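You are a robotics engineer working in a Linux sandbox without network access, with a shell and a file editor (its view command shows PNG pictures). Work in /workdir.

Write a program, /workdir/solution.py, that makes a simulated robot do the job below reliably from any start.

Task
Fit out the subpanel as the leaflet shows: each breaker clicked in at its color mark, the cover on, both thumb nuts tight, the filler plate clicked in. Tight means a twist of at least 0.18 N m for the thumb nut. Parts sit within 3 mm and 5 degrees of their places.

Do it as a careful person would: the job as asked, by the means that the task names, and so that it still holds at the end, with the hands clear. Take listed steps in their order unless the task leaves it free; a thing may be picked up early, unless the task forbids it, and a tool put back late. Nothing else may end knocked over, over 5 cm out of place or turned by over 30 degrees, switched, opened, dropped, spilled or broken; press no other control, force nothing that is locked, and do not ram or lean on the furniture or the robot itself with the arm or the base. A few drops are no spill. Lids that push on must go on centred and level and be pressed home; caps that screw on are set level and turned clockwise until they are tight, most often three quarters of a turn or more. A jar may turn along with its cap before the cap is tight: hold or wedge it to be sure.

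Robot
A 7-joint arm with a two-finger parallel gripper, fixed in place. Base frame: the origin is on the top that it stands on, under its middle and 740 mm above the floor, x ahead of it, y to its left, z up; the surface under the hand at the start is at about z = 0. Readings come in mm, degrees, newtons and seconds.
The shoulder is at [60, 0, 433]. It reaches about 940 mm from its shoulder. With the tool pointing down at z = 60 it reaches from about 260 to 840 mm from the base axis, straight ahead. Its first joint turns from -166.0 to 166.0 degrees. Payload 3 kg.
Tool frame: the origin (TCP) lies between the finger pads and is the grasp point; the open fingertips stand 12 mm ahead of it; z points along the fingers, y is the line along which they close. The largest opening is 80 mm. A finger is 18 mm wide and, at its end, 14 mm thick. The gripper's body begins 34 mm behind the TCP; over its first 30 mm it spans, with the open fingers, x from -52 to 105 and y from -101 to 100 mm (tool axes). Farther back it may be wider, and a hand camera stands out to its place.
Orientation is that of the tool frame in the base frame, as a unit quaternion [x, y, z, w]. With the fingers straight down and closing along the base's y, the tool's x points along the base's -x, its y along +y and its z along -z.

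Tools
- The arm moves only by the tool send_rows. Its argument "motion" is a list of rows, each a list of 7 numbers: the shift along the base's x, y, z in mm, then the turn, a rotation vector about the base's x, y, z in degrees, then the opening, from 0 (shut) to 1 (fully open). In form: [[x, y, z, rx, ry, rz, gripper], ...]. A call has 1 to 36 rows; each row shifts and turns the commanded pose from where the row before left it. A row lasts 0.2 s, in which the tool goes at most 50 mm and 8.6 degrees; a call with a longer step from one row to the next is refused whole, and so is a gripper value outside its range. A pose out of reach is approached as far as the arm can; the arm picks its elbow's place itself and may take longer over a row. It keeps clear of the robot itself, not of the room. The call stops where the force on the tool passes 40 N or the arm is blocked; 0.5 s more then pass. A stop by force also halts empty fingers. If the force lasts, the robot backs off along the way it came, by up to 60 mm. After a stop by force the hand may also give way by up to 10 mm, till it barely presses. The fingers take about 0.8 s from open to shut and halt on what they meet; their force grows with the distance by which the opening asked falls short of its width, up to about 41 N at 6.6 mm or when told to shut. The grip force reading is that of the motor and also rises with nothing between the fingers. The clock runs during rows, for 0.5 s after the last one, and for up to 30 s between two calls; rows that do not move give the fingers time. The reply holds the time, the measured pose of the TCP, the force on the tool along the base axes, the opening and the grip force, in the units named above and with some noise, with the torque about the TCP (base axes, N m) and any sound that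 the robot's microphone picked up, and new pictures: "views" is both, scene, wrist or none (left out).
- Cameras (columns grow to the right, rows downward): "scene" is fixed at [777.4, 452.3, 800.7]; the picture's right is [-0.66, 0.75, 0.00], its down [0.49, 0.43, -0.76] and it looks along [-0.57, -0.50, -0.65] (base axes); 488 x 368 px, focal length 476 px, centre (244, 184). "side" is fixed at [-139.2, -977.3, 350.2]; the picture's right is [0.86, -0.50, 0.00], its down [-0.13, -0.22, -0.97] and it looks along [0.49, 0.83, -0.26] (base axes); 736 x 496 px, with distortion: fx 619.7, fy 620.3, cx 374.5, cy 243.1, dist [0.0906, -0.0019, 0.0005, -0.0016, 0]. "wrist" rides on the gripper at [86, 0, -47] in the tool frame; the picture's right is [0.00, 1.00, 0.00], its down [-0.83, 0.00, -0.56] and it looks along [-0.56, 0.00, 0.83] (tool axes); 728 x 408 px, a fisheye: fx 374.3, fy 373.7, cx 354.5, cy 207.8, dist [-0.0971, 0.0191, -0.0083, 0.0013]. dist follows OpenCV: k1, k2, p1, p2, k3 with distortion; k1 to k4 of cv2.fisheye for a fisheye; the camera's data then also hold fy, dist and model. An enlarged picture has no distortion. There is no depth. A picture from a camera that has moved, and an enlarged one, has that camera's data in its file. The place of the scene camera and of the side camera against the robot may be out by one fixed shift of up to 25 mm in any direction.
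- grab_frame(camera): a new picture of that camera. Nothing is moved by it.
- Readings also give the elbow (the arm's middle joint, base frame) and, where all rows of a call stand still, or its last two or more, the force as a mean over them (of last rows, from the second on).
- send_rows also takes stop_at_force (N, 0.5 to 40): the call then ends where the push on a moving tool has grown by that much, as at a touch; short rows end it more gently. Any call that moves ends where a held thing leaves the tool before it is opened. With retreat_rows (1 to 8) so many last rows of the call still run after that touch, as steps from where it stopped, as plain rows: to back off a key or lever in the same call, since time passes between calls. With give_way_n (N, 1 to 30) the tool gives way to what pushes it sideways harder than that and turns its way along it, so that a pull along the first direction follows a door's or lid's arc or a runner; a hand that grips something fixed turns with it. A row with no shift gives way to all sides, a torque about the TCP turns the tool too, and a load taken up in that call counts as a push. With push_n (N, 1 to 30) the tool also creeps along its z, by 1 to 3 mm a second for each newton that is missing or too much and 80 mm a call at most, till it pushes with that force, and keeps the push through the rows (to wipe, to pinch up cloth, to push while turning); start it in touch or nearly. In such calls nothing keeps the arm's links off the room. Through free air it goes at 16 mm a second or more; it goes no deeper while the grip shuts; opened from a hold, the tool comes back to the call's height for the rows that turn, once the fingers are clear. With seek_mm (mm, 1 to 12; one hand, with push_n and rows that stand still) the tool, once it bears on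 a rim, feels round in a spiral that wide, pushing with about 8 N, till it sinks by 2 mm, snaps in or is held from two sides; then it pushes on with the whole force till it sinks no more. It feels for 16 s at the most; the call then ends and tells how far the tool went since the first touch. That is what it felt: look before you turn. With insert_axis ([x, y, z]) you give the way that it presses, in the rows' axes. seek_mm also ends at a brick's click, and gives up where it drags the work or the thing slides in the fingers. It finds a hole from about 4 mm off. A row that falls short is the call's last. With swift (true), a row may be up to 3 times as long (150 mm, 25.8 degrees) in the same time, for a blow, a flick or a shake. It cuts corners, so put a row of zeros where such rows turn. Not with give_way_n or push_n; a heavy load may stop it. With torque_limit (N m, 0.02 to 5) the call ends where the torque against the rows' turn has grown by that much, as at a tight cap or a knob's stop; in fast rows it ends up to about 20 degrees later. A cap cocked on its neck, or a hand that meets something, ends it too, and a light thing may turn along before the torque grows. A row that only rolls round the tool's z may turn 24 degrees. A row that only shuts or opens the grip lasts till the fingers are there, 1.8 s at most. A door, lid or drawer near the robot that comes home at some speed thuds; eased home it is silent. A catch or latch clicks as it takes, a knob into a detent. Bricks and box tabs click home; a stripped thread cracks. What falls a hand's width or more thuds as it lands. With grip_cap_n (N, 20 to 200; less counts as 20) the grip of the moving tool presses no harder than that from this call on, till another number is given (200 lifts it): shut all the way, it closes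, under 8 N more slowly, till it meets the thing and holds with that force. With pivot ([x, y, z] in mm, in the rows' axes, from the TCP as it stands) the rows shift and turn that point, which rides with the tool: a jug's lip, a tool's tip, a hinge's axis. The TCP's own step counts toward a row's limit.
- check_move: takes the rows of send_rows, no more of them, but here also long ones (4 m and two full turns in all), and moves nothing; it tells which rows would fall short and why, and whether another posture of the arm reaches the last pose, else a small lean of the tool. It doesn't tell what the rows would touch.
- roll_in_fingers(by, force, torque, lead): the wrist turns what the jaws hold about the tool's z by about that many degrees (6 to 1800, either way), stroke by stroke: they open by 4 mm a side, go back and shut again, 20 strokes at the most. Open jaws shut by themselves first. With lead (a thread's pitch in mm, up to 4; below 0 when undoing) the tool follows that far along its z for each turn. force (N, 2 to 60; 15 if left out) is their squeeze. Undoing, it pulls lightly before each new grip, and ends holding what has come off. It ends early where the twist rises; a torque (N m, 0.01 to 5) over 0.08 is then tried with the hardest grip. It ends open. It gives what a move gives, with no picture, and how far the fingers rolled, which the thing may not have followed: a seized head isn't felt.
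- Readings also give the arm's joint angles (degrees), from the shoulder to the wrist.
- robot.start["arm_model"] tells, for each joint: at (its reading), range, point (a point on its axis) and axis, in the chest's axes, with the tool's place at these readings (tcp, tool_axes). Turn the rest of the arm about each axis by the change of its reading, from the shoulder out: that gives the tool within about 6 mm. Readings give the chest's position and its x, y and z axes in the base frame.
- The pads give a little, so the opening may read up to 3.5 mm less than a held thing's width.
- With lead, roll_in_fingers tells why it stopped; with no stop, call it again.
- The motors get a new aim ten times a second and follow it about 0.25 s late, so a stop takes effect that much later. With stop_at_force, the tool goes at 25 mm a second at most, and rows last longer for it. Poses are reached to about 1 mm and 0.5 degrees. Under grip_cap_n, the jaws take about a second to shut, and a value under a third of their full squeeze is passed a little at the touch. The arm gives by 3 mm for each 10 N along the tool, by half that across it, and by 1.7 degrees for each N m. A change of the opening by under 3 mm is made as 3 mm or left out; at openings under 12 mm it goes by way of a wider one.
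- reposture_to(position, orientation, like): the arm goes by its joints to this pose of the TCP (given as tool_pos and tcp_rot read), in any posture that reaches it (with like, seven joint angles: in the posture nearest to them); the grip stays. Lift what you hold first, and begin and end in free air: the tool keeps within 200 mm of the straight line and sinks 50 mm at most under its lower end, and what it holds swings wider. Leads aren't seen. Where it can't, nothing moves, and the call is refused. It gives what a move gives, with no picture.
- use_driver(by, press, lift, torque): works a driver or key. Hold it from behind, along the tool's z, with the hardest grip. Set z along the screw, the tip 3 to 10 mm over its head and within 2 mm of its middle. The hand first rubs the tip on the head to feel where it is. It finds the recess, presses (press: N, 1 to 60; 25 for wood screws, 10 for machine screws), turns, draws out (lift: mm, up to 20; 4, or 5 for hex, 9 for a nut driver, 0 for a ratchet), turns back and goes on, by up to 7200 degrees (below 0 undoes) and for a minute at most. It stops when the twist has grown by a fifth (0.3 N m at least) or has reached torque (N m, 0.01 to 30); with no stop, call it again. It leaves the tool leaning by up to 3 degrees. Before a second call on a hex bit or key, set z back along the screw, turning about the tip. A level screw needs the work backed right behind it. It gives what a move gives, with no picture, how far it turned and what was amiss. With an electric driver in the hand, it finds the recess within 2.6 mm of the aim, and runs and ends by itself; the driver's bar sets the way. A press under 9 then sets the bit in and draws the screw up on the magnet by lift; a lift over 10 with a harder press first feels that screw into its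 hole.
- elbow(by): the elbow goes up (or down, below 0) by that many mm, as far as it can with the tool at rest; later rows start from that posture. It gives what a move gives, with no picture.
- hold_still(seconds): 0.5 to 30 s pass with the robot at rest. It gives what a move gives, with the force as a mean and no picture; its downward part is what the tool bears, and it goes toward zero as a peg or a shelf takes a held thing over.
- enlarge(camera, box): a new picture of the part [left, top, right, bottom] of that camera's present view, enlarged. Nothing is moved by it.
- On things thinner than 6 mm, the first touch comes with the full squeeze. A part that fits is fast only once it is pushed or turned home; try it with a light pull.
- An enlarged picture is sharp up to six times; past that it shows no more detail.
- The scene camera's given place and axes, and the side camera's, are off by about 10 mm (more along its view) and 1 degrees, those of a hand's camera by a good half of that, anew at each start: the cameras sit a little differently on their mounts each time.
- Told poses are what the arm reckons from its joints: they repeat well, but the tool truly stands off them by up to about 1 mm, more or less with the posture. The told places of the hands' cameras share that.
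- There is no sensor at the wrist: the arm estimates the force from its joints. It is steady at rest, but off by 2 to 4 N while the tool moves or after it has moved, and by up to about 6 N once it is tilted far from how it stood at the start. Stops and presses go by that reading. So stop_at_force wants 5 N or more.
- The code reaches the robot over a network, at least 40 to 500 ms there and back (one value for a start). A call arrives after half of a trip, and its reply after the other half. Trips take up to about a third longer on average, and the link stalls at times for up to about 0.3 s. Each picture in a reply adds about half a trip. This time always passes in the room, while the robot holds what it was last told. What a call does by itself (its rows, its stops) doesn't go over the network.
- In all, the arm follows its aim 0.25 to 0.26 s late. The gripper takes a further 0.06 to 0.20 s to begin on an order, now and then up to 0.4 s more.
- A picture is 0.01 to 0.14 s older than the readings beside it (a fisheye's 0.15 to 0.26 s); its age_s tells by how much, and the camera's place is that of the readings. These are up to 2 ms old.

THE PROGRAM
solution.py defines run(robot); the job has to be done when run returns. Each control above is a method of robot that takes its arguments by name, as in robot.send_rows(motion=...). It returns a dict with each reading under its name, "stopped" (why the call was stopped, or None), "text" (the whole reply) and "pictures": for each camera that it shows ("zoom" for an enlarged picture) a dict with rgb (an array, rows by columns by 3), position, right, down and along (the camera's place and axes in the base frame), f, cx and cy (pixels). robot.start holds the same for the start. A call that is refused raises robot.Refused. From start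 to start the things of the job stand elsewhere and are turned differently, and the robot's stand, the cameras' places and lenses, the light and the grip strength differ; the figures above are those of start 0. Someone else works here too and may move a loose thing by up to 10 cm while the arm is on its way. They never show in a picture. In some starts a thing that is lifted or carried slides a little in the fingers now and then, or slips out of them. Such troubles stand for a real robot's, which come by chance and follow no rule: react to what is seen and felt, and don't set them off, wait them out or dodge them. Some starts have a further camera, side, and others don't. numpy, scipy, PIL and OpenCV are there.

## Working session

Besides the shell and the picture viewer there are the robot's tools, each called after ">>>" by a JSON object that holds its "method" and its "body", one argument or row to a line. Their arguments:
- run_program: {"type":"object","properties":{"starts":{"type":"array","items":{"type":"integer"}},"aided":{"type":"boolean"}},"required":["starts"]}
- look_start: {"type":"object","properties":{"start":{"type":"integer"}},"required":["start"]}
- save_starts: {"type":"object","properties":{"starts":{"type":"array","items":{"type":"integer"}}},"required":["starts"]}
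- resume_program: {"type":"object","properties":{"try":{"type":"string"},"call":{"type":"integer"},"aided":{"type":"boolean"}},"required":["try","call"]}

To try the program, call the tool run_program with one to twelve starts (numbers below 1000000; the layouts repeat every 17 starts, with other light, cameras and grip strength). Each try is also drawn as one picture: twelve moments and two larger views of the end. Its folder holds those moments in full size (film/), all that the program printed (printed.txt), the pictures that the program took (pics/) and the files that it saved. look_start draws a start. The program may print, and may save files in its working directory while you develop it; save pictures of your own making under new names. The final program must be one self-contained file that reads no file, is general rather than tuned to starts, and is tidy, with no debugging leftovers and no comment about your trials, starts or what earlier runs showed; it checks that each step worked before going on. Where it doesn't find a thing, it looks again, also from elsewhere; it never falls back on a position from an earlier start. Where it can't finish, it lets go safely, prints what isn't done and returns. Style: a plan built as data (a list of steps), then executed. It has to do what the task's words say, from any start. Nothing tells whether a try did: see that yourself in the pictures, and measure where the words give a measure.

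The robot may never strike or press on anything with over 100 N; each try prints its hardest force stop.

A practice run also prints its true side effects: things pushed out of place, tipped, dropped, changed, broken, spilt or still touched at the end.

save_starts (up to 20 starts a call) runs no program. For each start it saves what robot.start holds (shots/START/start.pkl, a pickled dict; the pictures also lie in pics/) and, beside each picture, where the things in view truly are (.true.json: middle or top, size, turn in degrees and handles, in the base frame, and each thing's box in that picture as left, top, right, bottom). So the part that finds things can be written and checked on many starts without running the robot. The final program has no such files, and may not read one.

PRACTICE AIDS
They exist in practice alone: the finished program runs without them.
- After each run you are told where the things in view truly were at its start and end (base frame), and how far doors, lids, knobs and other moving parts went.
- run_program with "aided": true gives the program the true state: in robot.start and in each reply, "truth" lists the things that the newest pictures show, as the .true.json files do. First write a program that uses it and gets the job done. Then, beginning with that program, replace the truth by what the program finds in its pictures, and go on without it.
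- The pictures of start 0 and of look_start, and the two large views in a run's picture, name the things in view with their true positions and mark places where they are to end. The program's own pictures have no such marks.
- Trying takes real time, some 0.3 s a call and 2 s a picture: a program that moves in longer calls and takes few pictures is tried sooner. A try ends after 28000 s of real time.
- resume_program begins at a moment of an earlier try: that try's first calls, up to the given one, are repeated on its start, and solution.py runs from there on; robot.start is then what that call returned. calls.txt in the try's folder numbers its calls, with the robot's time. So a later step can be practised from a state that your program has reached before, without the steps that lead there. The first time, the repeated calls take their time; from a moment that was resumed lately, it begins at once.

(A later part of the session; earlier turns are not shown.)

```bash
cd /workdir && cat src/f_plan.py
```

```text
# --------------------------------------------------------------------------
# What stands on the bench, and how a thing can be carried across it
# --------------------------------------------------------------------------

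UNSEEN_TOP = 470.0
LOOSE_TOP = 88.0
CARRY_HEIGHTS = ((88, 88), (88, 105), (105, 105), (88, 117), (117, 117), (88, 129), (129, 129), (152, 152))
GRIP_TILTS = (0, 22, -22, 27, -27, 13, -13, 35, -35, 43, -43)
SHARES = np.linspace(0, 1, 9)
MOST_EFFORT = 1200


@dataclass(eq=False)
class Thing:
    kind: str
    pose: np.ndarray
    fitted: bool = False
    astray: bool = False  # it has fallen into the panel, or lies on or against something

    @property
    def shape(self):
        return SHAPES[self.kind]

    @property
    def middle(self):
        return apply(self.pose, self.shape.middle)

    @property
    def corners(self):
        return apply(self.pose, corners(self.shape.bounds))


class Bench:
    def __init__(self):
        self.things = []
        self.feet = np.zeros((0, 2), np.float32)  # where things have stood
        self.spoilt = []  # points at which a thing could not be set down
        self.ground = None  # the outline of the stretch of bench that the work was laid out on

    def add(self, thing):
        self.things.append(thing)
        feet = thing.corners[thing.corners[:, 2] < thing.corners[:, 2].min() + 10, :2]
        self.feet = np.concatenate([self.feet, feet]).astype(np.float32)

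    def mark_ground(self):
        self.ground = cv2.convexHull(self.feet)

    def all(self, kind):
        return [thing for thing in self.things if thing.kind == kind]

    def screens(self, without=None):
        return [(np.eye(4), [*STAND_BOXES, TRUNK_BOX]),
                *[(thing.pose, thing.shape.boxes) for thing in self.things if thing is not without]]

    def solids(self, without=None):
        return STAND + Solids(*[(thing.pose, thing.shape.bulk) for thing in self.things if thing is not without])

    def room(self, without=None):
        """All that the arm has to keep clear of, the unseen space round the work included."""
        known = np.concatenate([self.feet, corners(box(-200, 200, -200, 200, 0, 0))[:, :2]])
        outwards = [turn("z", angle) for angle in range(0, 360, 30)]
        wall = [box(0, 900, -1200, 1200, 0, UNSEEN_TOP)]
        fence = [(T @ shift((known @ T[:2, 0]).max() + 250 if self.all("leaflet") else 240), wall) for T in outwards]
        return self.solids(without) + Solids(*fence)

    def exposure(self, tracks):
        """For how many millimetres of each level track a thing that fell would be hard to get back."""
        points = np.concatenate([tracks, np.full_like(tracks[..., :1], 5)], -1)
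        leaflet, panel = (Solids(*[(thing.pose, thing.shape.bulk) for thing in self.all(kind)]).point_gap(points)
                          for kind in ("leaflet", "panel"))
        hazard = (np.clip(1.7 - leaflet / 100, 0, 1) + 0.4 * np.clip(1 - panel / 40, 0, 1)
                  + 0.6 * np.clip(1.2 - STAND.point_gap(points + 70 * UP) / 100, 0, 1))
        return (np.linalg.norm(np.gradient(tracks, axis=-2), axis=-1) * hazard).sum(-1)

    def inside(self, point):
        """How far a point lies within the ground, and so away from the bench's edges."""
        return cv2.pointPolygonTest(self.ground, (float(point[0]), float(point[1])), True)


@dataclass(eq=False)
class Grip:
    hold: np.ndarray  # the tool in the thing's frame
    width: float  # nothing for a fingertip that presses on the thing
    fitting: bool = False
    cost: float = 0.0
    play: float = 14.0

    @property
    def opening(self):
        return min(max(self.width, 10) + self.play, FULL_GAP) if self.width else 0.0


@dataclass(eq=False)
class Leg:
    """One move of a thing: the grip, the posture at the perch, the tool's way and the thing's goal."""
    grip: Grip
    posture: np.ndarray
    way: list
    goal: np.ndarray
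    cost: float
    final: bool = False


def perch_over(G):
    """Where the hand waits and looks before it goes to G."""
    back = G @ shift(z=-70)
    return shift(z=max(0, 135 - back[2, 3])) @ back


def approach(G):
    return [perch_over(G), G @ shift(z=-28), G]


def bearing_of(point):
    return math.degrees(math.atan2(point[1] - SHOULDER[1], point[0] - SHOULDER[0]))


def tilt_of(T):
    return math.degrees(math.acos(np.clip(-T[2, 2], -1, 1)))


@cache
def grips(shape, up):
    """The ways to close the fingers on a thing that lies with its direction up uppermost, the best first."""
    down, own, found = -np.array(up, float), Solids((np.eye(4), shape.boxes)), []
    depth = (corners(shape.bounds) @ down).max()
    tips = corners(box(-9, 9, 0, 0, 0, FINGERTIP))
    for rank, pinch in enumerate(shape.pinches):
        axis = np.eye(3)[pinch.axis]
        if abs(axis @ down) > 0.5:
            continue
        for tilt, y in product(GRIP_TILTS, (axis, -axis)):
            z = twist(np.r_[0, 0, 0, tilt * axis])[:3, :3] @ down
            hold = pose(pinch.point, np.array([np.cross(y, z), y, z]).T)
            hold[2, 3] += max(0, pinch.ledge + 2.6 - apply(hold, tips)[:, 2].min())
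            hold[:3, 3] -= down * max(0, (apply(hold, tips) @ down).max() + 1.8 - depth)
            holds = np.array([shift(z=extra) @ hold for extra in (0, 1, 2)])
            clear = (PALM + fingers(pinch.width + 2)).gap(holds, own) > 0.5
            for yaw in range(0, 180, 30) if shape.round else [0]:
                if clear.any():
                    found.append(Grip(turn("z", yaw) @ holds[clear.argmax()], pinch.width,
                                      rank == 0 and z[2] < -0.999, abs(tilt) / 4 + 2 * rank))
    return sorted(found, key=lambda grip: grip.cost)


def odd_grips(shape, T, room):
    """The ways to close the fingers anywhere on a thing that lies anyhow at T and has little room, the best first."""
    down, own, found = -T[2, :3], Solids((np.eye(4), shape.boxes)), []
    offsets = np.array(list(product(np.arange(-55, 56, 5.0), [0], np.arange(-55, 56, 5.0))))
    for pinch, tilt, side, yaw in product(shape.pinches, GRIP_TILTS, (1, -1), range(0, 180, 30) if shape.round else [0]):
        y = side * np.eye(3)[pinch.axis]
        if abs(y @ down) > 0.75:
            continue
        z = twist(np.r_[0, 0, 0, tilt * y])[:3, :3] @ unit(down - (y @ down) * y)
        hold = pose(pinch.point, np.array([np.cross(y, z), y, z]).T)
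        pads = np.array(list(product((-6, -2, 2, 6), (1 - pinch.width / 2, pinch.width / 2 - 1), (-4, 0, 4, 8))))
        covered = (own.point_gap(apply(hold, offsets[:, None] + pads)) < 0.1).reshape(-1, 4, 2, 4).all(2).mean((1, 2))
        holds = np.array([hold @ pose(offset) for offset in offsets[covered > 0.3]]).reshape(-1, 4, 4)
        usable = (PALM + fingers(pinch.width + 5)).gap(holds, own) > 2
        holds, covered = turn("z", yaw) @ holds[usable], covered[covered > 0.3][usable]
        clear = hand_clearance(T @ holds, PALM, room) > 6
        for play, fine in ((14, 0), (9, 4)):
            spaces = hand_clearance(T @ holds, fingers(min(max(pinch.width, 10) + play, FULL_GAP)), room) * clear
            for k in np.flatnonzero(spaces > 2.5):
                lever = np.linalg.norm(np.cross(holds[k, :3, 3] - shape.middle, holds[k, :3, 1]))
                cost = fine + tilt_of(T @ holds[k]) / 6 + lever / 4 - min(spaces[k], 6) - 10 * covered[k]
                found.append(Grip(holds[k], pinch.width, False, cost, play))
    return sorted(found, key=lambda grip: grip.cost)


def tipping_grips(lies):
    """The grips that tip a nut from its head (180) or its rim (90) with the palm just clear of the bench at both ends."""
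    leanings = {180: ((44, 0, 6, -9), (26, 180, -5, -10)), 90: ((46, 0, 4, -8), (26, 180, 2, -9))}
    return [Grip(shift(z=KNURL_MIDDLE) @ turn("y", tilt - lies) @ turn("z", roll) @ TOOL_DOWN @ shift(x, 0, z), KNURL_WIDTH)
            for tilt, roll, x, z in leanings[lies]]


def steady_spots(shape, T, heading):
    """The spots on a resting thing by which it slides along heading and does not tip."""
    spots = apply(T, shape.spots)
    usable = (unit(shape.normals) @ T[2, :3] > 0.9) & ~np.isin(shape.paints, COLOURS)
    usable[usable] = ~rays_blocked(shape.middle + 1e5 * T[2, :3], shape.spots[usable], shape.boxes)
    foot = cv2.convexHull(spots[spots[:, 2] < spots[:, 2].min() + 1, :2].astype(np.float32))
    return [p for p in spots[usable] if all(cv2.pointPolygonTest(foot, tuple(q[:2]), True) > spare
                                            for q, spare in ((p, 4), (p + 0.6 * p[2] * heading, -2.5)))]


def presses(thing, heading):
    """The ways to set the shut fingertips on a thing to slide it along heading; one that is astray is raked."""
    T, middle = thing.pose, thing.middle
    spots, own = apply(T, thing.shape.spots), Solids((T, thing.shape.boxes))
    steady = list(spots[spots[:, 2] > spots[:, 2].max() - 2]) if thing.astray else steady_spots(thing.shape, T, heading)
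    if not steady:
        return
    points = [min(steady, key=lambda p: np.linalg.norm((p - aim)[:2])) for aim in (middle, middle + 14 * heading)]
    for point, tilt, yaw, flip in product(points, (0, 25, 38), (0, 180, 30, -30, 60, -60, 90, -90, 135, -135), (0, 180)):
        G = pose(point) @ turn("z", bearing_of(middle) + yaw) @ turn("y", -tilt) @ turn("z", flip) @ TOOL_DOWN
        G = G @ shift(9 * np.sign(round(G[2, 0], 3)), 0, -FINGERTIP)
        if fingers(0).gap(fill_in([G @ shift(z=-28), shift(z=4) @ G], 8), own).min() > 1.5:
            yield Grip(inv(T) @ G, 0.0)


def yaw_and_slope(T):
    """The heading of the tool's closing line, and the tool's turn once that heading is taken out."""
    yaw = math.degrees(math.atan2(-T[0, 1], T[1, 1]))
    return yaw, turn("z", -yaw) @ pose(turn=T[:3, :3])


def sweeps(A, B, bench):
    """Ways from A to B, round the arm's foot, straight or bowed, each with a cost; their height is left at zero."""
    (yaw_a, slope_a), (yaw_b, slope_b) = yaw_and_slope(A), yaw_and_slope(B)
    a, b = (complex(*(T[:2, 3] - SHOULDER[:2])) for T in (A, B))
    swing = np.angle(b / a)
    roll = (yaw_b - yaw_a - math.degrees(swing) + 180) % 360 - 180
    slopes = [between(slope_a, slope_b, share) for share in SHARES]
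    tracks = np.array([*[(abs(a) + radial * (abs(b) - abs(a))) * np.exp(1j * (np.angle(a) + SHARES * swing))
                         for radial in (SHARES, 1 - (1 - SHARES) ** 3, SHARES ** 3)],
                       *[a + (b - a) * (SHARES + 1j * bow * np.sin(math.pi * SHARES)) for bow in (0, 0.12, -0.12)]])
    tracks = np.dstack([tracks.real, tracks.imag]) + SHOULDER[:2]
    for track, cost in zip(tracks, np.arange(len(tracks)) + bench.exposure(tracks) / 10):
        for spin in (roll, roll - math.copysign(360, roll))[:1 + (abs(roll) > 50)]:
            yaws = yaw_a + SHARES * (math.degrees(swing) + spin)
            yield cost + abs(spin) / 25, np.array([flat(*p, yaw) @ slope for p, yaw, slope in zip(track, yaws, slopes)])


def cheapest(legs, count):
    """The best of the first few legs that there are."""
    return min(islice(filter(None, legs), count), key=lambda leg: leg.cost, default=None)


class Planner:
    """Finds the next leg that brings a thing to its place, by way of the bench if it has to be taken anew."""

    def __init__(self, bench, thing, places, aside=(0, 0, 0), banned=()):
        self.bench, self.thing, self.shape, self.places = bench, thing, thing.shape, places
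        self.room = bench.room(without=thing)
        self.aside, self.banned = aside, banned
        self.known, self.effort = {}, 0

    def stances(self, G, opening, spare):
        """The postures at the perch from which the hand may come to G, if there is room for it there."""
        key = G.round(2).tobytes(), opening, spare
            poses, jaws = fill_in(approach(G), 14), fingers(opening)
            fits = (len(self.clear_postures(G, spare)) and hand_clearance(poses, PALM, self.room).min() > 6 + spare
                    and jaws.lowest(poses).min() > 1 and jaws.gap(poses, self.room).min() > 2.5 + spare)
            self.known[key] = self.clear_postures(poses[0], spare) if fits else ()

    def clear_postures(self, T, spare):
        found = postures(T, 8.0)
        found = found[joint_slack(found) > 2 + spare]
        for other in self.banned:
            found = found[np.abs(found - other).max(1) > 25]
        return found[arm_clearance(found, PALM, self.room) > 20 + spare] if len(found) else found

    def course(self, starts, G, way, load, spare):
        """The cost and first posture of the best way for the arm to come to G and go on from there."""
        coming, going = fill_in(approach(G), 30, 9), fill_in([G, *way], 30, 9)
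        paths = follow(starts, np.concatenate([coming, going[1:]]))
        paths = paths[joint_slack(paths[:, -1]) > 2 + spare]
        costs = awkwardness(paths[:, ::2]).max(1, initial=0) + 60 * np.maximum(0, hurry(paths[:, -4:]) - 0.35).max(1, initial=0)
        self.effort += 1
        for k in np.argsort(costs)[:8]:
            if (arm_clearance(paths[k, len(coming) - 1:], PALM + load, self.room).min() > 18 + spare
                    and arm_clearance(paths[k, :len(coming)], PALM, self.room).min() > 18 + spare):
                return costs[k], paths[k, 0]
        return None

    def ways(self, G, T, load, spare):
        """Ways through the air from over G to over T that keep the hand and its load clear."""
        lows = [load.lowest(X[None])[0] for X in (G, T)]
        carried, outward = load + PALM, unit(G[:2, 3] - SHOULDER[:2])
        for sidestep in range(0, 100, 12):
            low = pose(np.r_[sidestep * outward, 16]) @ G
            if carried.gap(fill_in([low, shift(z=130) @ low]), STAND).min() > 12:
                break
        rise = [shift(z=16) @ G, low] if sidestep else []
        ends = [(first - lows[0] + G[2, 3], last - lows[1] + T[2, 3], (first + last) / 60)
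                for first, last in CARRY_HEIGHTS if last >= lows[1] + 16]
        for cost, sweep in sorted(sweeps(low, T, self.bench), key=lambda entry: entry[0]):
            for first, last, fine in ends:
                sweep[:, 2, 3] = np.interp(SHARES, (0, 0.5) if last > first else (0.5, 1), (first, last))
                poses = fill_in(sweep, 25, 10)
                if load.lowest(poses).min() > LOOSE_TOP - 25 and carried.gap(poses, self.room).min() > 10 + spare:
                    yield cost + fine, [*rise, *sweep]
                    break

    def carry(self, start, goal, grip, final, spare):
        G, T = start @ grip.hold, goal @ grip.hold
        starts = self.stances(G, grip.opening, spare) if tilt_of(T) < 80 and self.effort < MOST_EFFORT else ()
        if not len(starts) or not (final or len(self.stances(T, grip.opening, 4.0))):
            return None
        load = Solids((inv(grip.hold), self.shape.boxes))
        for cost, way in islice(self.ways(G, pose(self.aside) @ T if final else T, load, spare), 6):
            found = self.course(starts, G, [*way, T], load, spare)
            if found:
                return Leg(grip, found[1], way, goal, found[0] + cost + grip.cost + max(0, tilt_of(T) - 69), final)
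        return None

    def carries(self, start, goal, final=False, spare=0.0):
        up = start[2, :3] * (np.abs(start[2, :3]) == np.abs(start[2, :3]).max())
        return (self.carry(start, goal, grip, final, spare)
                for grip in grips(self.shape, tuple(np.sign(up))) if grip.fitting or not final)

    def finishes(self, start, spare=0.0):
        return (leg for place in self.places for leg in self.carries(start, place, True, spare))

    def merit(self, points, liked=400.0):
        """How handy each spot on the bench is: near the liked reach, with no tall thing close by."""
        reach = np.linalg.norm(points - SHOULDER[:2], axis=1)
        space = self.room.point_gap(np.c_[points, np.full(len(points), 70.0)])
        return np.minimum(space, 130) - np.maximum(0, liked - 80 - reach) - np.maximum(0, reach - liked) * 0.6

    def stops(self, rest):
        """For one bare spot of the bench after another, the poses in which the thing could rest there."""
        ticks = np.arange(-900, 901, 25.0)
        points = np.array([point for point in product(ticks, ticks) if self.bench.inside(point) > 10])
        radius = np.linalg.norm(apply(rest, corners(self.shape.bounds))[:, :2], axis=1).max()
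        points = points[self.room.point_gap(np.c_[points, np.full(len(points), 5.0)]) > radius + 8]
        target = self.places[0][:2, 3]
        liked = min(np.linalg.norm(target - SHOULDER[:2]) + 70, 470)
        exposure = sum(self.bench.exposure(np.linspace(points, end, 12, axis=1)) for end in (self.thing.middle[:2], target))
        merits = (self.merit(points, liked) - np.linalg.norm(points - target, axis=1) / 8 - exposure / 2.5
                  + np.minimum([self.bench.inside(point) for point in points], 70))
        chosen = []
        for point in points[np.argsort(-merits)]:
            if len(chosen) < 8 and all(np.linalg.norm(point - other) > 65 for other in chosen + self.bench.spoilt):
                chosen.append(point)
                yield [flat(*point, yaw) @ rest for yaw in self.shape.headings(rest, 30)]

    def stand_ups(self, start, spare=0.0):
        """Legs that leave the thing upright where it can be taken for fitting."""
        if self.shape.round and start[2, 2] < 0.7:
            yield from self.tippings(start)
            return
        for poses in self.stages:
            legs = [cheapest(self.carries(start, stage, spare=spare), 1) for stage in poses]
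            yield from (leg for leg in sorted(filter(None, legs), key=lambda leg: leg.cost) if self.serves(leg.goal))

    def tippings(self, start):
        """Legs that tip a nut off its head or its rim, so far that it topples a quarter turn towards upright."""
        lies = 180 if start[2, 2] < -0.5 else 90
        spins = [turn("z", yaw) for yaw in (range(0, 360, 30) if lies == 180 else [0])]
        for poses in self.stops(self.shape.resting(turn("y", lies - 68))):
            if lies == 180:
                poses = [goal for goal in poses if any(len(self.stances(self.shape.settled(goal) @ grip.hold, grip.opening, 4.0))
                                                       for grip in tipping_grips(90))]
            yield cheapest((self.carry(start, goal @ inv(spin), Grip(spin @ grip.hold, grip.width), False, 0.0)
                            for grip, goal, spin in product(tipping_grips(lies), poses, spins)), 24)

    def serves(self, stage):
        key = stage.tobytes()
            self.known[key] = any(self.finishes(stage, 2.0))

    def turnings(self, start):
        """Legs that leave the thing on the same side, where it can be stood up."""
        rest = max(self.shape.rests, key=lambda T: T[2, :3] @ start[2, :3])
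        for halfway in chain.from_iterable(self.stops(rest)):
            leg = cheapest(self.carries(start, halfway), 1)
            if leg and any(self.stand_ups(halfway, 2.0)):
                yield leg

    def rescues(self, start):
        """Legs that bring a thing that lies anyhow to a bare spot: a better way up if they can, at worst as it lies."""
        shape = self.shape
        better = [rest for k, rest in enumerate(shape.rests)
                  if self.thing.astray or max(T[2, :3] @ start[2, :3] for T in shape.rests[:k + 1]) < 0.9]
        here = self.merit(self.thing.middle[None, :2])[0]
        options = [(fine, rest, [poses for poses in islice(self.stops(rest), 4) if self.merit(poses[0][None, :2, 3])[0] > least])
                   for fine, rests, least in ((0, better[:1], -math.inf), (12, shape.leans, -math.inf), (25, better[1:], -math.inf),
                                              (68, [shape.resting(pose(turn=start[:3, :3]))], here + 20))
                   for rest in rests]
        for grip in odd_grips(shape, start, self.room)[:400]:
            if len(self.stances(start @ grip.hold, grip.opening, 0.0)):
                for _, _, stops in sorted(options, key=lambda option: option[0] + tilt_of(option[1] @ grip.hold)):
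                    for poses in stops:
                        yield cheapest((self.carry(start, goal, grip, False, 0.0) for goal in poses), 6)

    def slides(self, start):
        """Legs that slide the thing under a fingertip to a handier spot."""
        steps = np.array([turn("z", angle)[:3, 0] * length for angle in range(0, 360, 20) for length in (30, 55, 80)])
        here = self.thing.middle
        gains = self.merit((here + steps)[:, :2]) - self.merit(here[None, :2])
        body = Solids((np.eye(4), self.shape.boxes))
        gap = min(6.0, body.gap(start[None], self.room)[0] - 1)
        for step in steps[np.argsort(-gains)][:(gains > 8).sum()]:
            goal = pose(step) @ start
            if (self.bench.inside(here + step) < min(10, self.bench.inside(here))
                    or body.gap(fill_in([start, goal], 8), self.room).min() < gap):
                continue
            for grip in presses(self.thing, unit(step)):
                G, T = start @ grip.hold, goal @ grip.hold
                starts = self.stances(G, 0.0, 0.0)
                found = len(starts) and len(self.stances(T, 0.0, 0.0)) and self.course(starts, G, [T], Solids(), 0.0)
                if found and (PALM + fingers(0)).gap(fill_in([G, T]), self.room).min() > 4:
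                    yield Leg(grip, found[1], [T], goal, found[0])

    @cached_property
    def stages(self):
        return list(self.stops(self.shape.rests[0]))

    def leg(self, stage):
        """A leg that fits the thing (stage 0), or that brings it nearer to that by ever more roundabout means."""
        means = ((self.finishes, self.rescues, self.slides) if self.thing.astray
                 else (self.finishes, self.stand_ups, self.turnings, self.slides, self.rescues))
        return cheapest(means[stage](self.thing.pose), 1 if stage else 4) if stage < len(means) else None
```

```bash
cd /workdir && cat src/g_look.py
```

```text
# --------------------------------------------------------------------------
# Looking the bench over
# --------------------------------------------------------------------------

PARTS = {"blue breaker": 2, "red breaker": 2, "green breaker": 1, "yellow breaker": 1, "thumb nut": 2, "filler plate": 1}
# The small parts are easily taken for a stain: they have to show more of their colours or of their edges.
PROOF = {"filler plate": (0.72, 0.25), "thumb nut": (0.3, 0.28)}
# Places for the camera: reach from the shoulder, height and outward pitch.
OVERLOOKS = ((360, 560, 0), (500, 600, 0), (560, 560, 15))


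def blobs(chart):
    """Points where something small stands out from the bench, the clearest first."""
    layer = dict(zip(PAINTS, np.maximum(chart.evidence, 0)))
    bare = (chart.seen & (np.abs(chart.tones[..., 1:]).max(-1) < 0.14)).astype(np.float32)
    solid = np.max([layer[paint] for paint in ("black", "white", *COLOURS)], axis=0)
    found = []
    for strength, size in ((solid, 13), (np.maximum(layer["brass"], layer["yellow"]), 6)):
        score = chart.blurred(strength, size) - chart.blurred(strength, 4 * size)
        score *= np.minimum(1, 2.2 * chart.blurred(bare, 3.5 * size) / (chart.blurred(np.float32(chart.seen), 3.5 * size) + 0.01))
        width = int(4 * size / chart.cell) | 1
        peaks = (score == cv2.dilate(score, np.ones((width, width)))) & (score > 0.13) & chart.seen
        found += zip(score[peaks], chart.grid[peaks])
    return [point for _, point in sorted(found, key=lambda entry: -entry[0])]


def shows_colour(thing, charts):
    """Whether a breaker's handle and mark, where they are in sight, show in its own colour."""
    shape, votes, count = thing.shape, Counter(), 0
    coloured = np.isin(shape.paints, COLOURS)
    if not coloured.any():
        return True
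    for chart in charts:
        spots = apply(thing.pose, shape.spots[coloured & (shown(shape, apply(inv(thing.pose), chart.view.eye)) > 0)])
        for paint in COLOURS:
            signs, bare = chart.read(PAINTS.index(paint), spots)
            votes[paint] += (signs > 0.3).sum()
        count += bare.sum()
    own = votes.pop(shape.paints[coloured][0])
    return own > max(0.15 * count, *votes.values())


def identify(view, point):
    """The part that stands near the point, if any."""
    chart, found = Chart(view, point, 110, 1.5), []
    for kind in PARTS:
        shape = SHAPES[kind]
        rests = shape.rests[:1] if shape.round else shape.rests  # which way up a nut is, only a close look tells
        poses = [flat(*point[:2], yaw) @ rest for rest in rests for yaw in shape.headings(rest, 15)]
        evidence, share, support, T = locate(shape, chart, poses, 18 if shape.round else 40)
        least_share, least_support = PROOF.get(kind, (0.3, 0.2))
        if share > least_share and support > least_support and share * support > 0.1:
            found.append((evidence * support, Thing(kind, T)))
    found.sort(key=lambda entry: -entry[0])
    return next((thing for score, thing in found if score > 0.65 * found[0][0] and shows_colour(thing, [chart])), None)


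def align(mount, panel, sightings):
    """The camera's mount and the panel's pose that agree best with sightings (view, model points, pixels)."""
    def solution(x):
        return twist(x[:6]), flat(*panel[:2, 3], yaw_of(panel)) @ flat(*x[6:])

    def misfit(x):
        camera, T = solution(x)
        misses = [(view.pixels(apply(inv(view.told @ camera) @ T, points)) - pixels) * 6 / math.sqrt(len(points))
                  for view, points, pixels in sightings]
        tamed = [miss.ravel() / (1 + (miss ** 2).sum() / 200) ** 0.4 for miss in misses]  # one sighting may be wrong
        return np.concatenate([*tamed, x / [6, 6, 6, 0.6, 0.6, 0.6, 30, 30, 5]])

    return solution(least_squares(misfit, np.r_[mount[:3, 3], rotvec(mount[:3, :3]), np.zeros(3)]).x)


class Lookout:
    """Keeps the notes of the bench true to what the wrist camera sees."""

    def __init__(self, hand, bench):
        self.hand, self.bench = hand, bench

    @property
    def panel(self):
        return self.bench.all("panel")[0]

    def at_panel(self, point, margin):
        return (np.abs(apply(inv(self.panel.pose), point)[:2]) < self.panel.shape.bounds[1, :2] + margin).all()

    def look(self, points=None, without=None):
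        return self.hand.look(self.bench.screens(without), points)

    def stand_at(self, ways):
        """Brings the tool to the start of the way that the arm can follow best, and gives that way."""
        room, options = self.bench.room(), []
        for way in ways:
            poses = fill_in(way)
            if hand_clearance(poses, PALM + fingers(0), room).min() > 20:
                options += [(awkwardness(path).max() + np.abs(path[0] - self.hand.joints).max() / 25, path, way)
                            for path in follow(postures(way[0], 8.0), poses) if joint_slack(path).min() > 2]
        options = (option for option in sorted(options, key=lambda option: option[0])
                   if arm_clearance(option[1], PALM, room).min() > 22)
        return next((way for _, path, way in islice(options, 3) if self.hand.swing(path[0], room)), None)

    def overlooks(self, near, stride):
        """Pictures from above, stride degrees apart round the arm; those of the place near the point first."""
        self.hand.jaws(0)
        first = np.clip(bearing_of(near), -85, 85)
        bearings = [bearing for bearing in first + stride * np.arange(-10, 11) if abs(bearing) < 105]
        cameras = [flat(*SHOULDER[:2], bearing) @ shift(reach, 0, height) @ turn("y", -pitch) @ TOOL_DOWN @ turn("z", 90)
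                   for (reach, height, pitch), bearing in product(OVERLOOKS, bearings)]
        for camera in sorted(cameras, key=lambda T: np.linalg.norm((apply(T, [0, -30, 580]) - near)[:2])):
            if self.stand_at([[camera @ inv(CAMERA_ON_TOOL)]]):
                yield self.look()

    def side_views(self, point, half):
        """Enlarged pictures from three sides of what lies within half of the point."""
        self.hand.jaws(FULL_GAP)
        for side in (180, 60, -60):
            cameras = [flat(*point[:2], bearing_of(point) + side + aside, point[2]) @ turn("y", 20)
                       @ shift(z=190 + half) @ TOOL_DOWN @ turn("z", roll)
                       for aside, roll in product((0, 30, -30), range(0, 360, 45))]
            if self.stand_at([[camera @ inv(CAMERA_ON_TOOL)] for camera in cameras]):
                yield self.look(point + corners(box(-half, half, -half, half, 0, 0)) * 0.8)

    def find_large(self, kind, near, poses=None):
        """Finds the panel, the leaflet or the cover: near one of the poses, or else anywhere."""
        shape = SHAPES[kind]
        for view in self.overlooks(near, 38):
            chart = Chart(view, view.eye, 720, 4.0)
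            anywhere = [flat(*view.eye[:2], yaw) for yaw in range(0, 360, 12)]
            _, share, support, T = locate(shape, chart, poses or anywhere, 170 if poses else 400, lift=5)
            if share > 0.4 and support > 0.25 and share * support > 0.15:
                thing = Thing(kind, T)
                self.bench.add(thing)
                return thing, view
        raise Trouble(f"the {kind} is nowhere to be seen")

    def missing(self, kinds):
        return [kind for kind in kinds if len(self.bench.all(kind)) < PARTS.get(kind, 1)]

    def strangers(self, view, near, radius, blanks):
        """Notes the parts near a point that the view shows and the notes do not; yields after each spot looked at."""
        for point in blobs(Chart(view, view.eye, 620, 3.5, floor=12)):
            if (np.linalg.norm((point - SHOULDER)[:2]) < 930 and np.linalg.norm((point - near)[:2]) < radius
                    and np.linalg.norm((point - view.eye)[:2]) < 520 and self.bench.solids().point_gap(point) > 14
                    and sum(np.linalg.norm(point - blank) < 30 for blank in blanks) < 2):
                thing = identify(self.look(point + corners(box(-70, 70, -70, 70, 0, 0))), point)
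                if not (thing and self.note(thing)):
                    blanks.append(point)
                yield point

    def find_parts(self, kinds, near, most_views=None):
        """Looks over the bench until none of the parts of these kinds is missing."""
        blanks = []
        for count, view in enumerate(islice(self.overlooks(near, 20), most_views)):
            if any(not self.missing(kinds) for _ in self.strangers(view, near, 340 + 25 * count, blanks)):
                return

    def glance(self, point):
        """Looks for a part that has been moved to about the point."""
        for view in islice(self.overlooks(point, 20), 1):
            list(self.strangers(view, point, 130, []))

    def note(self, found):
        """Notes a part as newly found or, with all of its kind known, as moved; tells whether it is news."""
        if self.bench.solids().point_gap(found.middle) < 5:
            return False
        if not self.missing([found.kind]):
            others = [thing for thing in self.bench.all(found.kind)
                      if not thing.fitted and np.linalg.norm(thing.middle - found.middle) < 150]
            if not others:
                return False
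            self.bench.things.remove(min(others, key=lambda thing: np.linalg.norm(thing.middle - found.middle)))
        self.bench.add(found)
        return True

    def rummage(self, kind, near):
        """Looks round a point, and again from closer by, for a thing that may lie any way up."""
        shape, point = SHAPES[kind], np.r_[near[:2], 50]
        size = np.ptp(shape.bounds, axis=0).max()
        for half, least in ((150 + 0.4 * size, 0.06), (50 + 0.5 * size, 0.17)):
            charts = [Chart(view, point, half + 40, half / 90, point[2], self.bench.things)
                      for view in self.side_views(point, half)]
            if len(charts) < 2:
                return
            region = point * [1, 1, 0] + box(-half, half, -half, half, 0, 150)
            score, T = Rummage(shape, charts, self.bench.solids()).locate(region)
            if score < least:
                return
            point = apply(T, shape.middle)
        rest = shape.settled(T)
        resting = abs(apply(rest, shape.middle)[2] - point[2]) < 4.5 and apart(rest, T)[1] < (2 if size > 100 else 7)
        thing = Thing(kind, rest if resting else T, astray=not resting)
        if shows_colour(thing, charts) or (score > 0.25 and self.missing([*PARTS, "cover"]) == [kind]):
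            self.bench.add(thing)

    def find_flat(self, kind, near, most_views=None):
        if kind in PARTS:
            self.find_parts([kind], near, most_views)
        else:
            with suppress(Trouble):
                self.find_large(kind, near)

    def seek(self, kind, near, suspect=False):
        """Looks for a thing that has gone from near the point; suspect says that it may well not lie flat."""
        searches = [lambda: self.find_flat(kind, near, 3), lambda: self.rummage(kind, near)]
        if suspect or kind not in PARTS or self.at_panel(near, 80):
            searches.reverse()
        for search in (*searches, lambda: self.rummage(kind, self.panel.middle), lambda: self.find_flat(kind, near)):
            if self.missing([kind]):
                search()

    def views_round_panel(self, height, rolls):
        """Pictures of the panel from one height, with the hand rolled by each of the angles."""
        middle = self.panel.pose[:2, 3]
        outward = unit(middle - SHOULDER[:2])
        spot = middle + outward * max(0, 345 - np.linalg.norm(middle - SHOULDER[:2]))
        across = np.array([-outward[1], outward[0]])
        way = self.stand_at([flat(*spot + across * side * roll / 135, bearing_of(spot) + start + roll, height) @ TOOL_DOWN
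                             for roll in np.linspace(rolls[0], rolls[-1], 7)]
                            for side, start in product((80, -80), (0, 45, -45, 90, -90, 180)))
        if way is None:
            raise Trouble("the camera cannot be brought over the panel")
        stride = 6 // (len(rolls) - 1)
        for k in range(0, 7, stride):
            self.hand.go(*way[max(0, k - stride + 1):k + 1], rest=2)
            yield self.look()

    def sighting(self, view, doubt):
        """Points of the panel and where the view shows them, looked for within doubt of where they are expected."""
        shape, T = self.panel.shape, self.panel.pose
        view.camera = view.told @ self.hand.mount
        view.screens = [screen for screen in view.screens if screen[1] is not shape.boxes]
        if doubt > 6:
            T = locate(shape, Chart(view, self.panel.middle, 400, 3.0), [T], doubt, lift=6)[3]
        T, _ = refine(shape, [view], T, [4, 4, 4, 1, 1, 1], (4, 2.5, 1.5, 1) if doubt > 2 else (1.5, 1))
        points = edge_points(shape, 12)[0]
        points = points[view.shows(view.project(apply(T, points))) & ~view.hides(apply(T, points))]
        return view, points, view.project(apply(T, points))

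    def agreement(self, view):
        """The share of the panel's edges that the view shows just where they are expected."""
        view.camera = view.told @ self.hand.mount
        return refine(self.panel.shape, [view], self.panel.pose, [0.01] * 6, [1.0])[1]

    def calibrate(self, earlier):
        """Learns how the camera sits on the hand, from the earlier and further pictures of the panel."""
        hand, panel, rough, attempts = self.hand, self.panel, self.panel.pose, []
        for higher in (0, 25, 50):
            hand.mount, panel.pose = np.eye(4), rough
            views = [*earlier, *self.views_round_panel(400 + higher, (-90, 90))]
            sightings = [self.sighting(view, 25) for view in views]
            hand.mount, panel.pose = align(hand.mount, panel.pose, sightings)
            for view in self.views_round_panel(205 + higher, (135, 45, -45, -135)):
                views.append(view)
                sightings.append(self.sighting(view, 4))
                hand.mount, panel.pose = align(hand.mount, panel.pose, sightings)
            for _ in range(2):
                hand.mount, panel.pose = align(hand.mount, panel.pose, [self.sighting(view, 1) for view in views])
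            attempts.append((np.mean([self.agreement(view) for view in views[-6:]]), hand.mount, panel.pose))
            if attempts[-1][0] > 0.28:
                break
        agreement, hand.mount, panel.pose = max(attempts, key=lambda attempt: attempt[0])
        if agreement < 0.15:
            raise Trouble("the pictures of the panel do not agree")

    def survey(self):
        hand = self.hand
        hand.go(shift(z=max(0, UNSEEN_TOP + 60 - hand.aim[2, 3])) @ hand.aim)
        panel, view = self.find_large("panel", hand.aim[:3, 3] + [400, 0, 0])
        behind = [panel.pose @ flat(0, 265, yaw) @ SHAPES["leaflet"].rests[0] for yaw in (-4, 4)]
        leaflet, leaflet_view = self.find_large("leaflet", behind[0][:3, 3], behind)
        self.calibrate([view, leaflet_view])
        leaflet.pose = locate(leaflet.shape, Chart(leaflet_view, leaflet.middle, 600, 4.0), [leaflet.pose], 30, lift=2)[3]
        self.find_large("cover", apply(panel.pose, [-250, 0, 0]))
        self.find_parts(PARTS, apply(panel.pose, [350, -40, 0]))
        self.bench.mark_ground()

    def confirm(self, thing):
        """Measures anew from close by where a thing lies and which way round; tells whether it is still there."""
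        shape = thing.shape
        size = np.ptp(shape.bounds, axis=0).max()
        view = self.look(apply(thing.pose, corners(shape.bounds + [[-14], [14]])), without=thing)
        chart = Chart(view, thing.middle, size + 70, size / 110 + 0.5)
        found = locate(shape, chart, [thing.pose], 10)
        rivals = [[shape.settled(found[3] @ turn("z", 180))]] if "breaker" in thing.kind else []
        if shape.round:
            rivals = [[flat(*thing.middle[:2], yaw) @ rest for yaw in shape.headings(rest, 15)] for rest in shape.rests]
        for rival in (locate(shape, chart, poses, 10) for poses in rivals):
            found = rival if rival[0] * rival[2] > 1.08 * found[0] * found[2] else found
        _, share, support, T = found
        if support < 0.22 or share < 0.2:
            return False
        thing.pose = T
        return True

    def hold_of(self, thing, hold):
        """How the fingers hold a thing that may have slid between them."""
        tool = self.hand.pose
        T = tool @ inv(hold)
        view = self.hand.look([], apply(T, corners(thing.shape.bounds + [[-8], [8]])))
        T, support = refine(thing.shape, [view], T, [2, 0.4, 2, 0.7, 4, 0.7], (3, 1.6, 0.9, 0.6), tool[:3, :3])
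        return inv(T) @ tool, support
```

>>> {"method": "resume_program", "body": {
  "try": "034_start7000",
  "call": 584
}}

```text
start 7000: the program ran to its end; ended at 1678 s after 272 calls; force stops 0; side effects: none; picture: runs/035_start7000/film.png
truly, at the start (base frame, mm): subpanel cover middle [42.0, 307.0, 13.0], turned 2.0 degrees; fifteen-amp breaker middle [468.0, 92.0, 12.0], turned -149.0 degrees; twenty-amp breaker middle [585.0, 170.0, 12.0], turned 117.0 degrees; double breaker middle [579.0, 432.0, 25.0], turned 92.0 degrees; twenty-amp breaker middle [599.0, 278.0, 12.0], turned 13.0 degrees; fifteen-amp breaker middle [767.0, 372.0, 37.0], turned -25.0 degrees; ground fault breaker middle [711.0, 112.0, 12.0], turned 97.0 degrees; thumb nut middle [862.0, 87.0, 8.0], turned 128.0 degrees; thumb nut middle [875.0, 198.0, 8.0], turned -171.0 degrees; filler plate middle [804.0, 273.0, 13.0], turned -32.0 degrees; subpanel leaflet middle [421.0, 612.0, 133.0], turned 1.0 degrees
truly, at the end (base frame, mm): subpanel cover middle [351.0, 310.0, 105.0], turned 0.0 degrees; fifteen-amp breaker middle [388.0, 280.0, 77.0], turned 0.0 degrees; twenty-amp breaker middle [363.0, 280.0, 78.0], turned 0.0 degrees; double breaker middle [325.0, 280.0, 77.0], turned 0.0 degrees; twenty-amp breaker middle [287.0, 280.0, 78.0], turned 0.0 degrees; fifteen-amp breaker middle [261.0, 280.0, 77.0], turned 0.0 degrees; ground fault breaker middle [414.0, 280.0, 77.0], turned 0.0 degrees; thumb nut middle [245.0, 372.0, 103.0], turned 118.0 degrees; thumb nut middle [674.0, 141.0, 8.0], turned -41.0 degrees; filler plate middle [804.0, 273.0, 13.0], turned -32.0 degrees
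```

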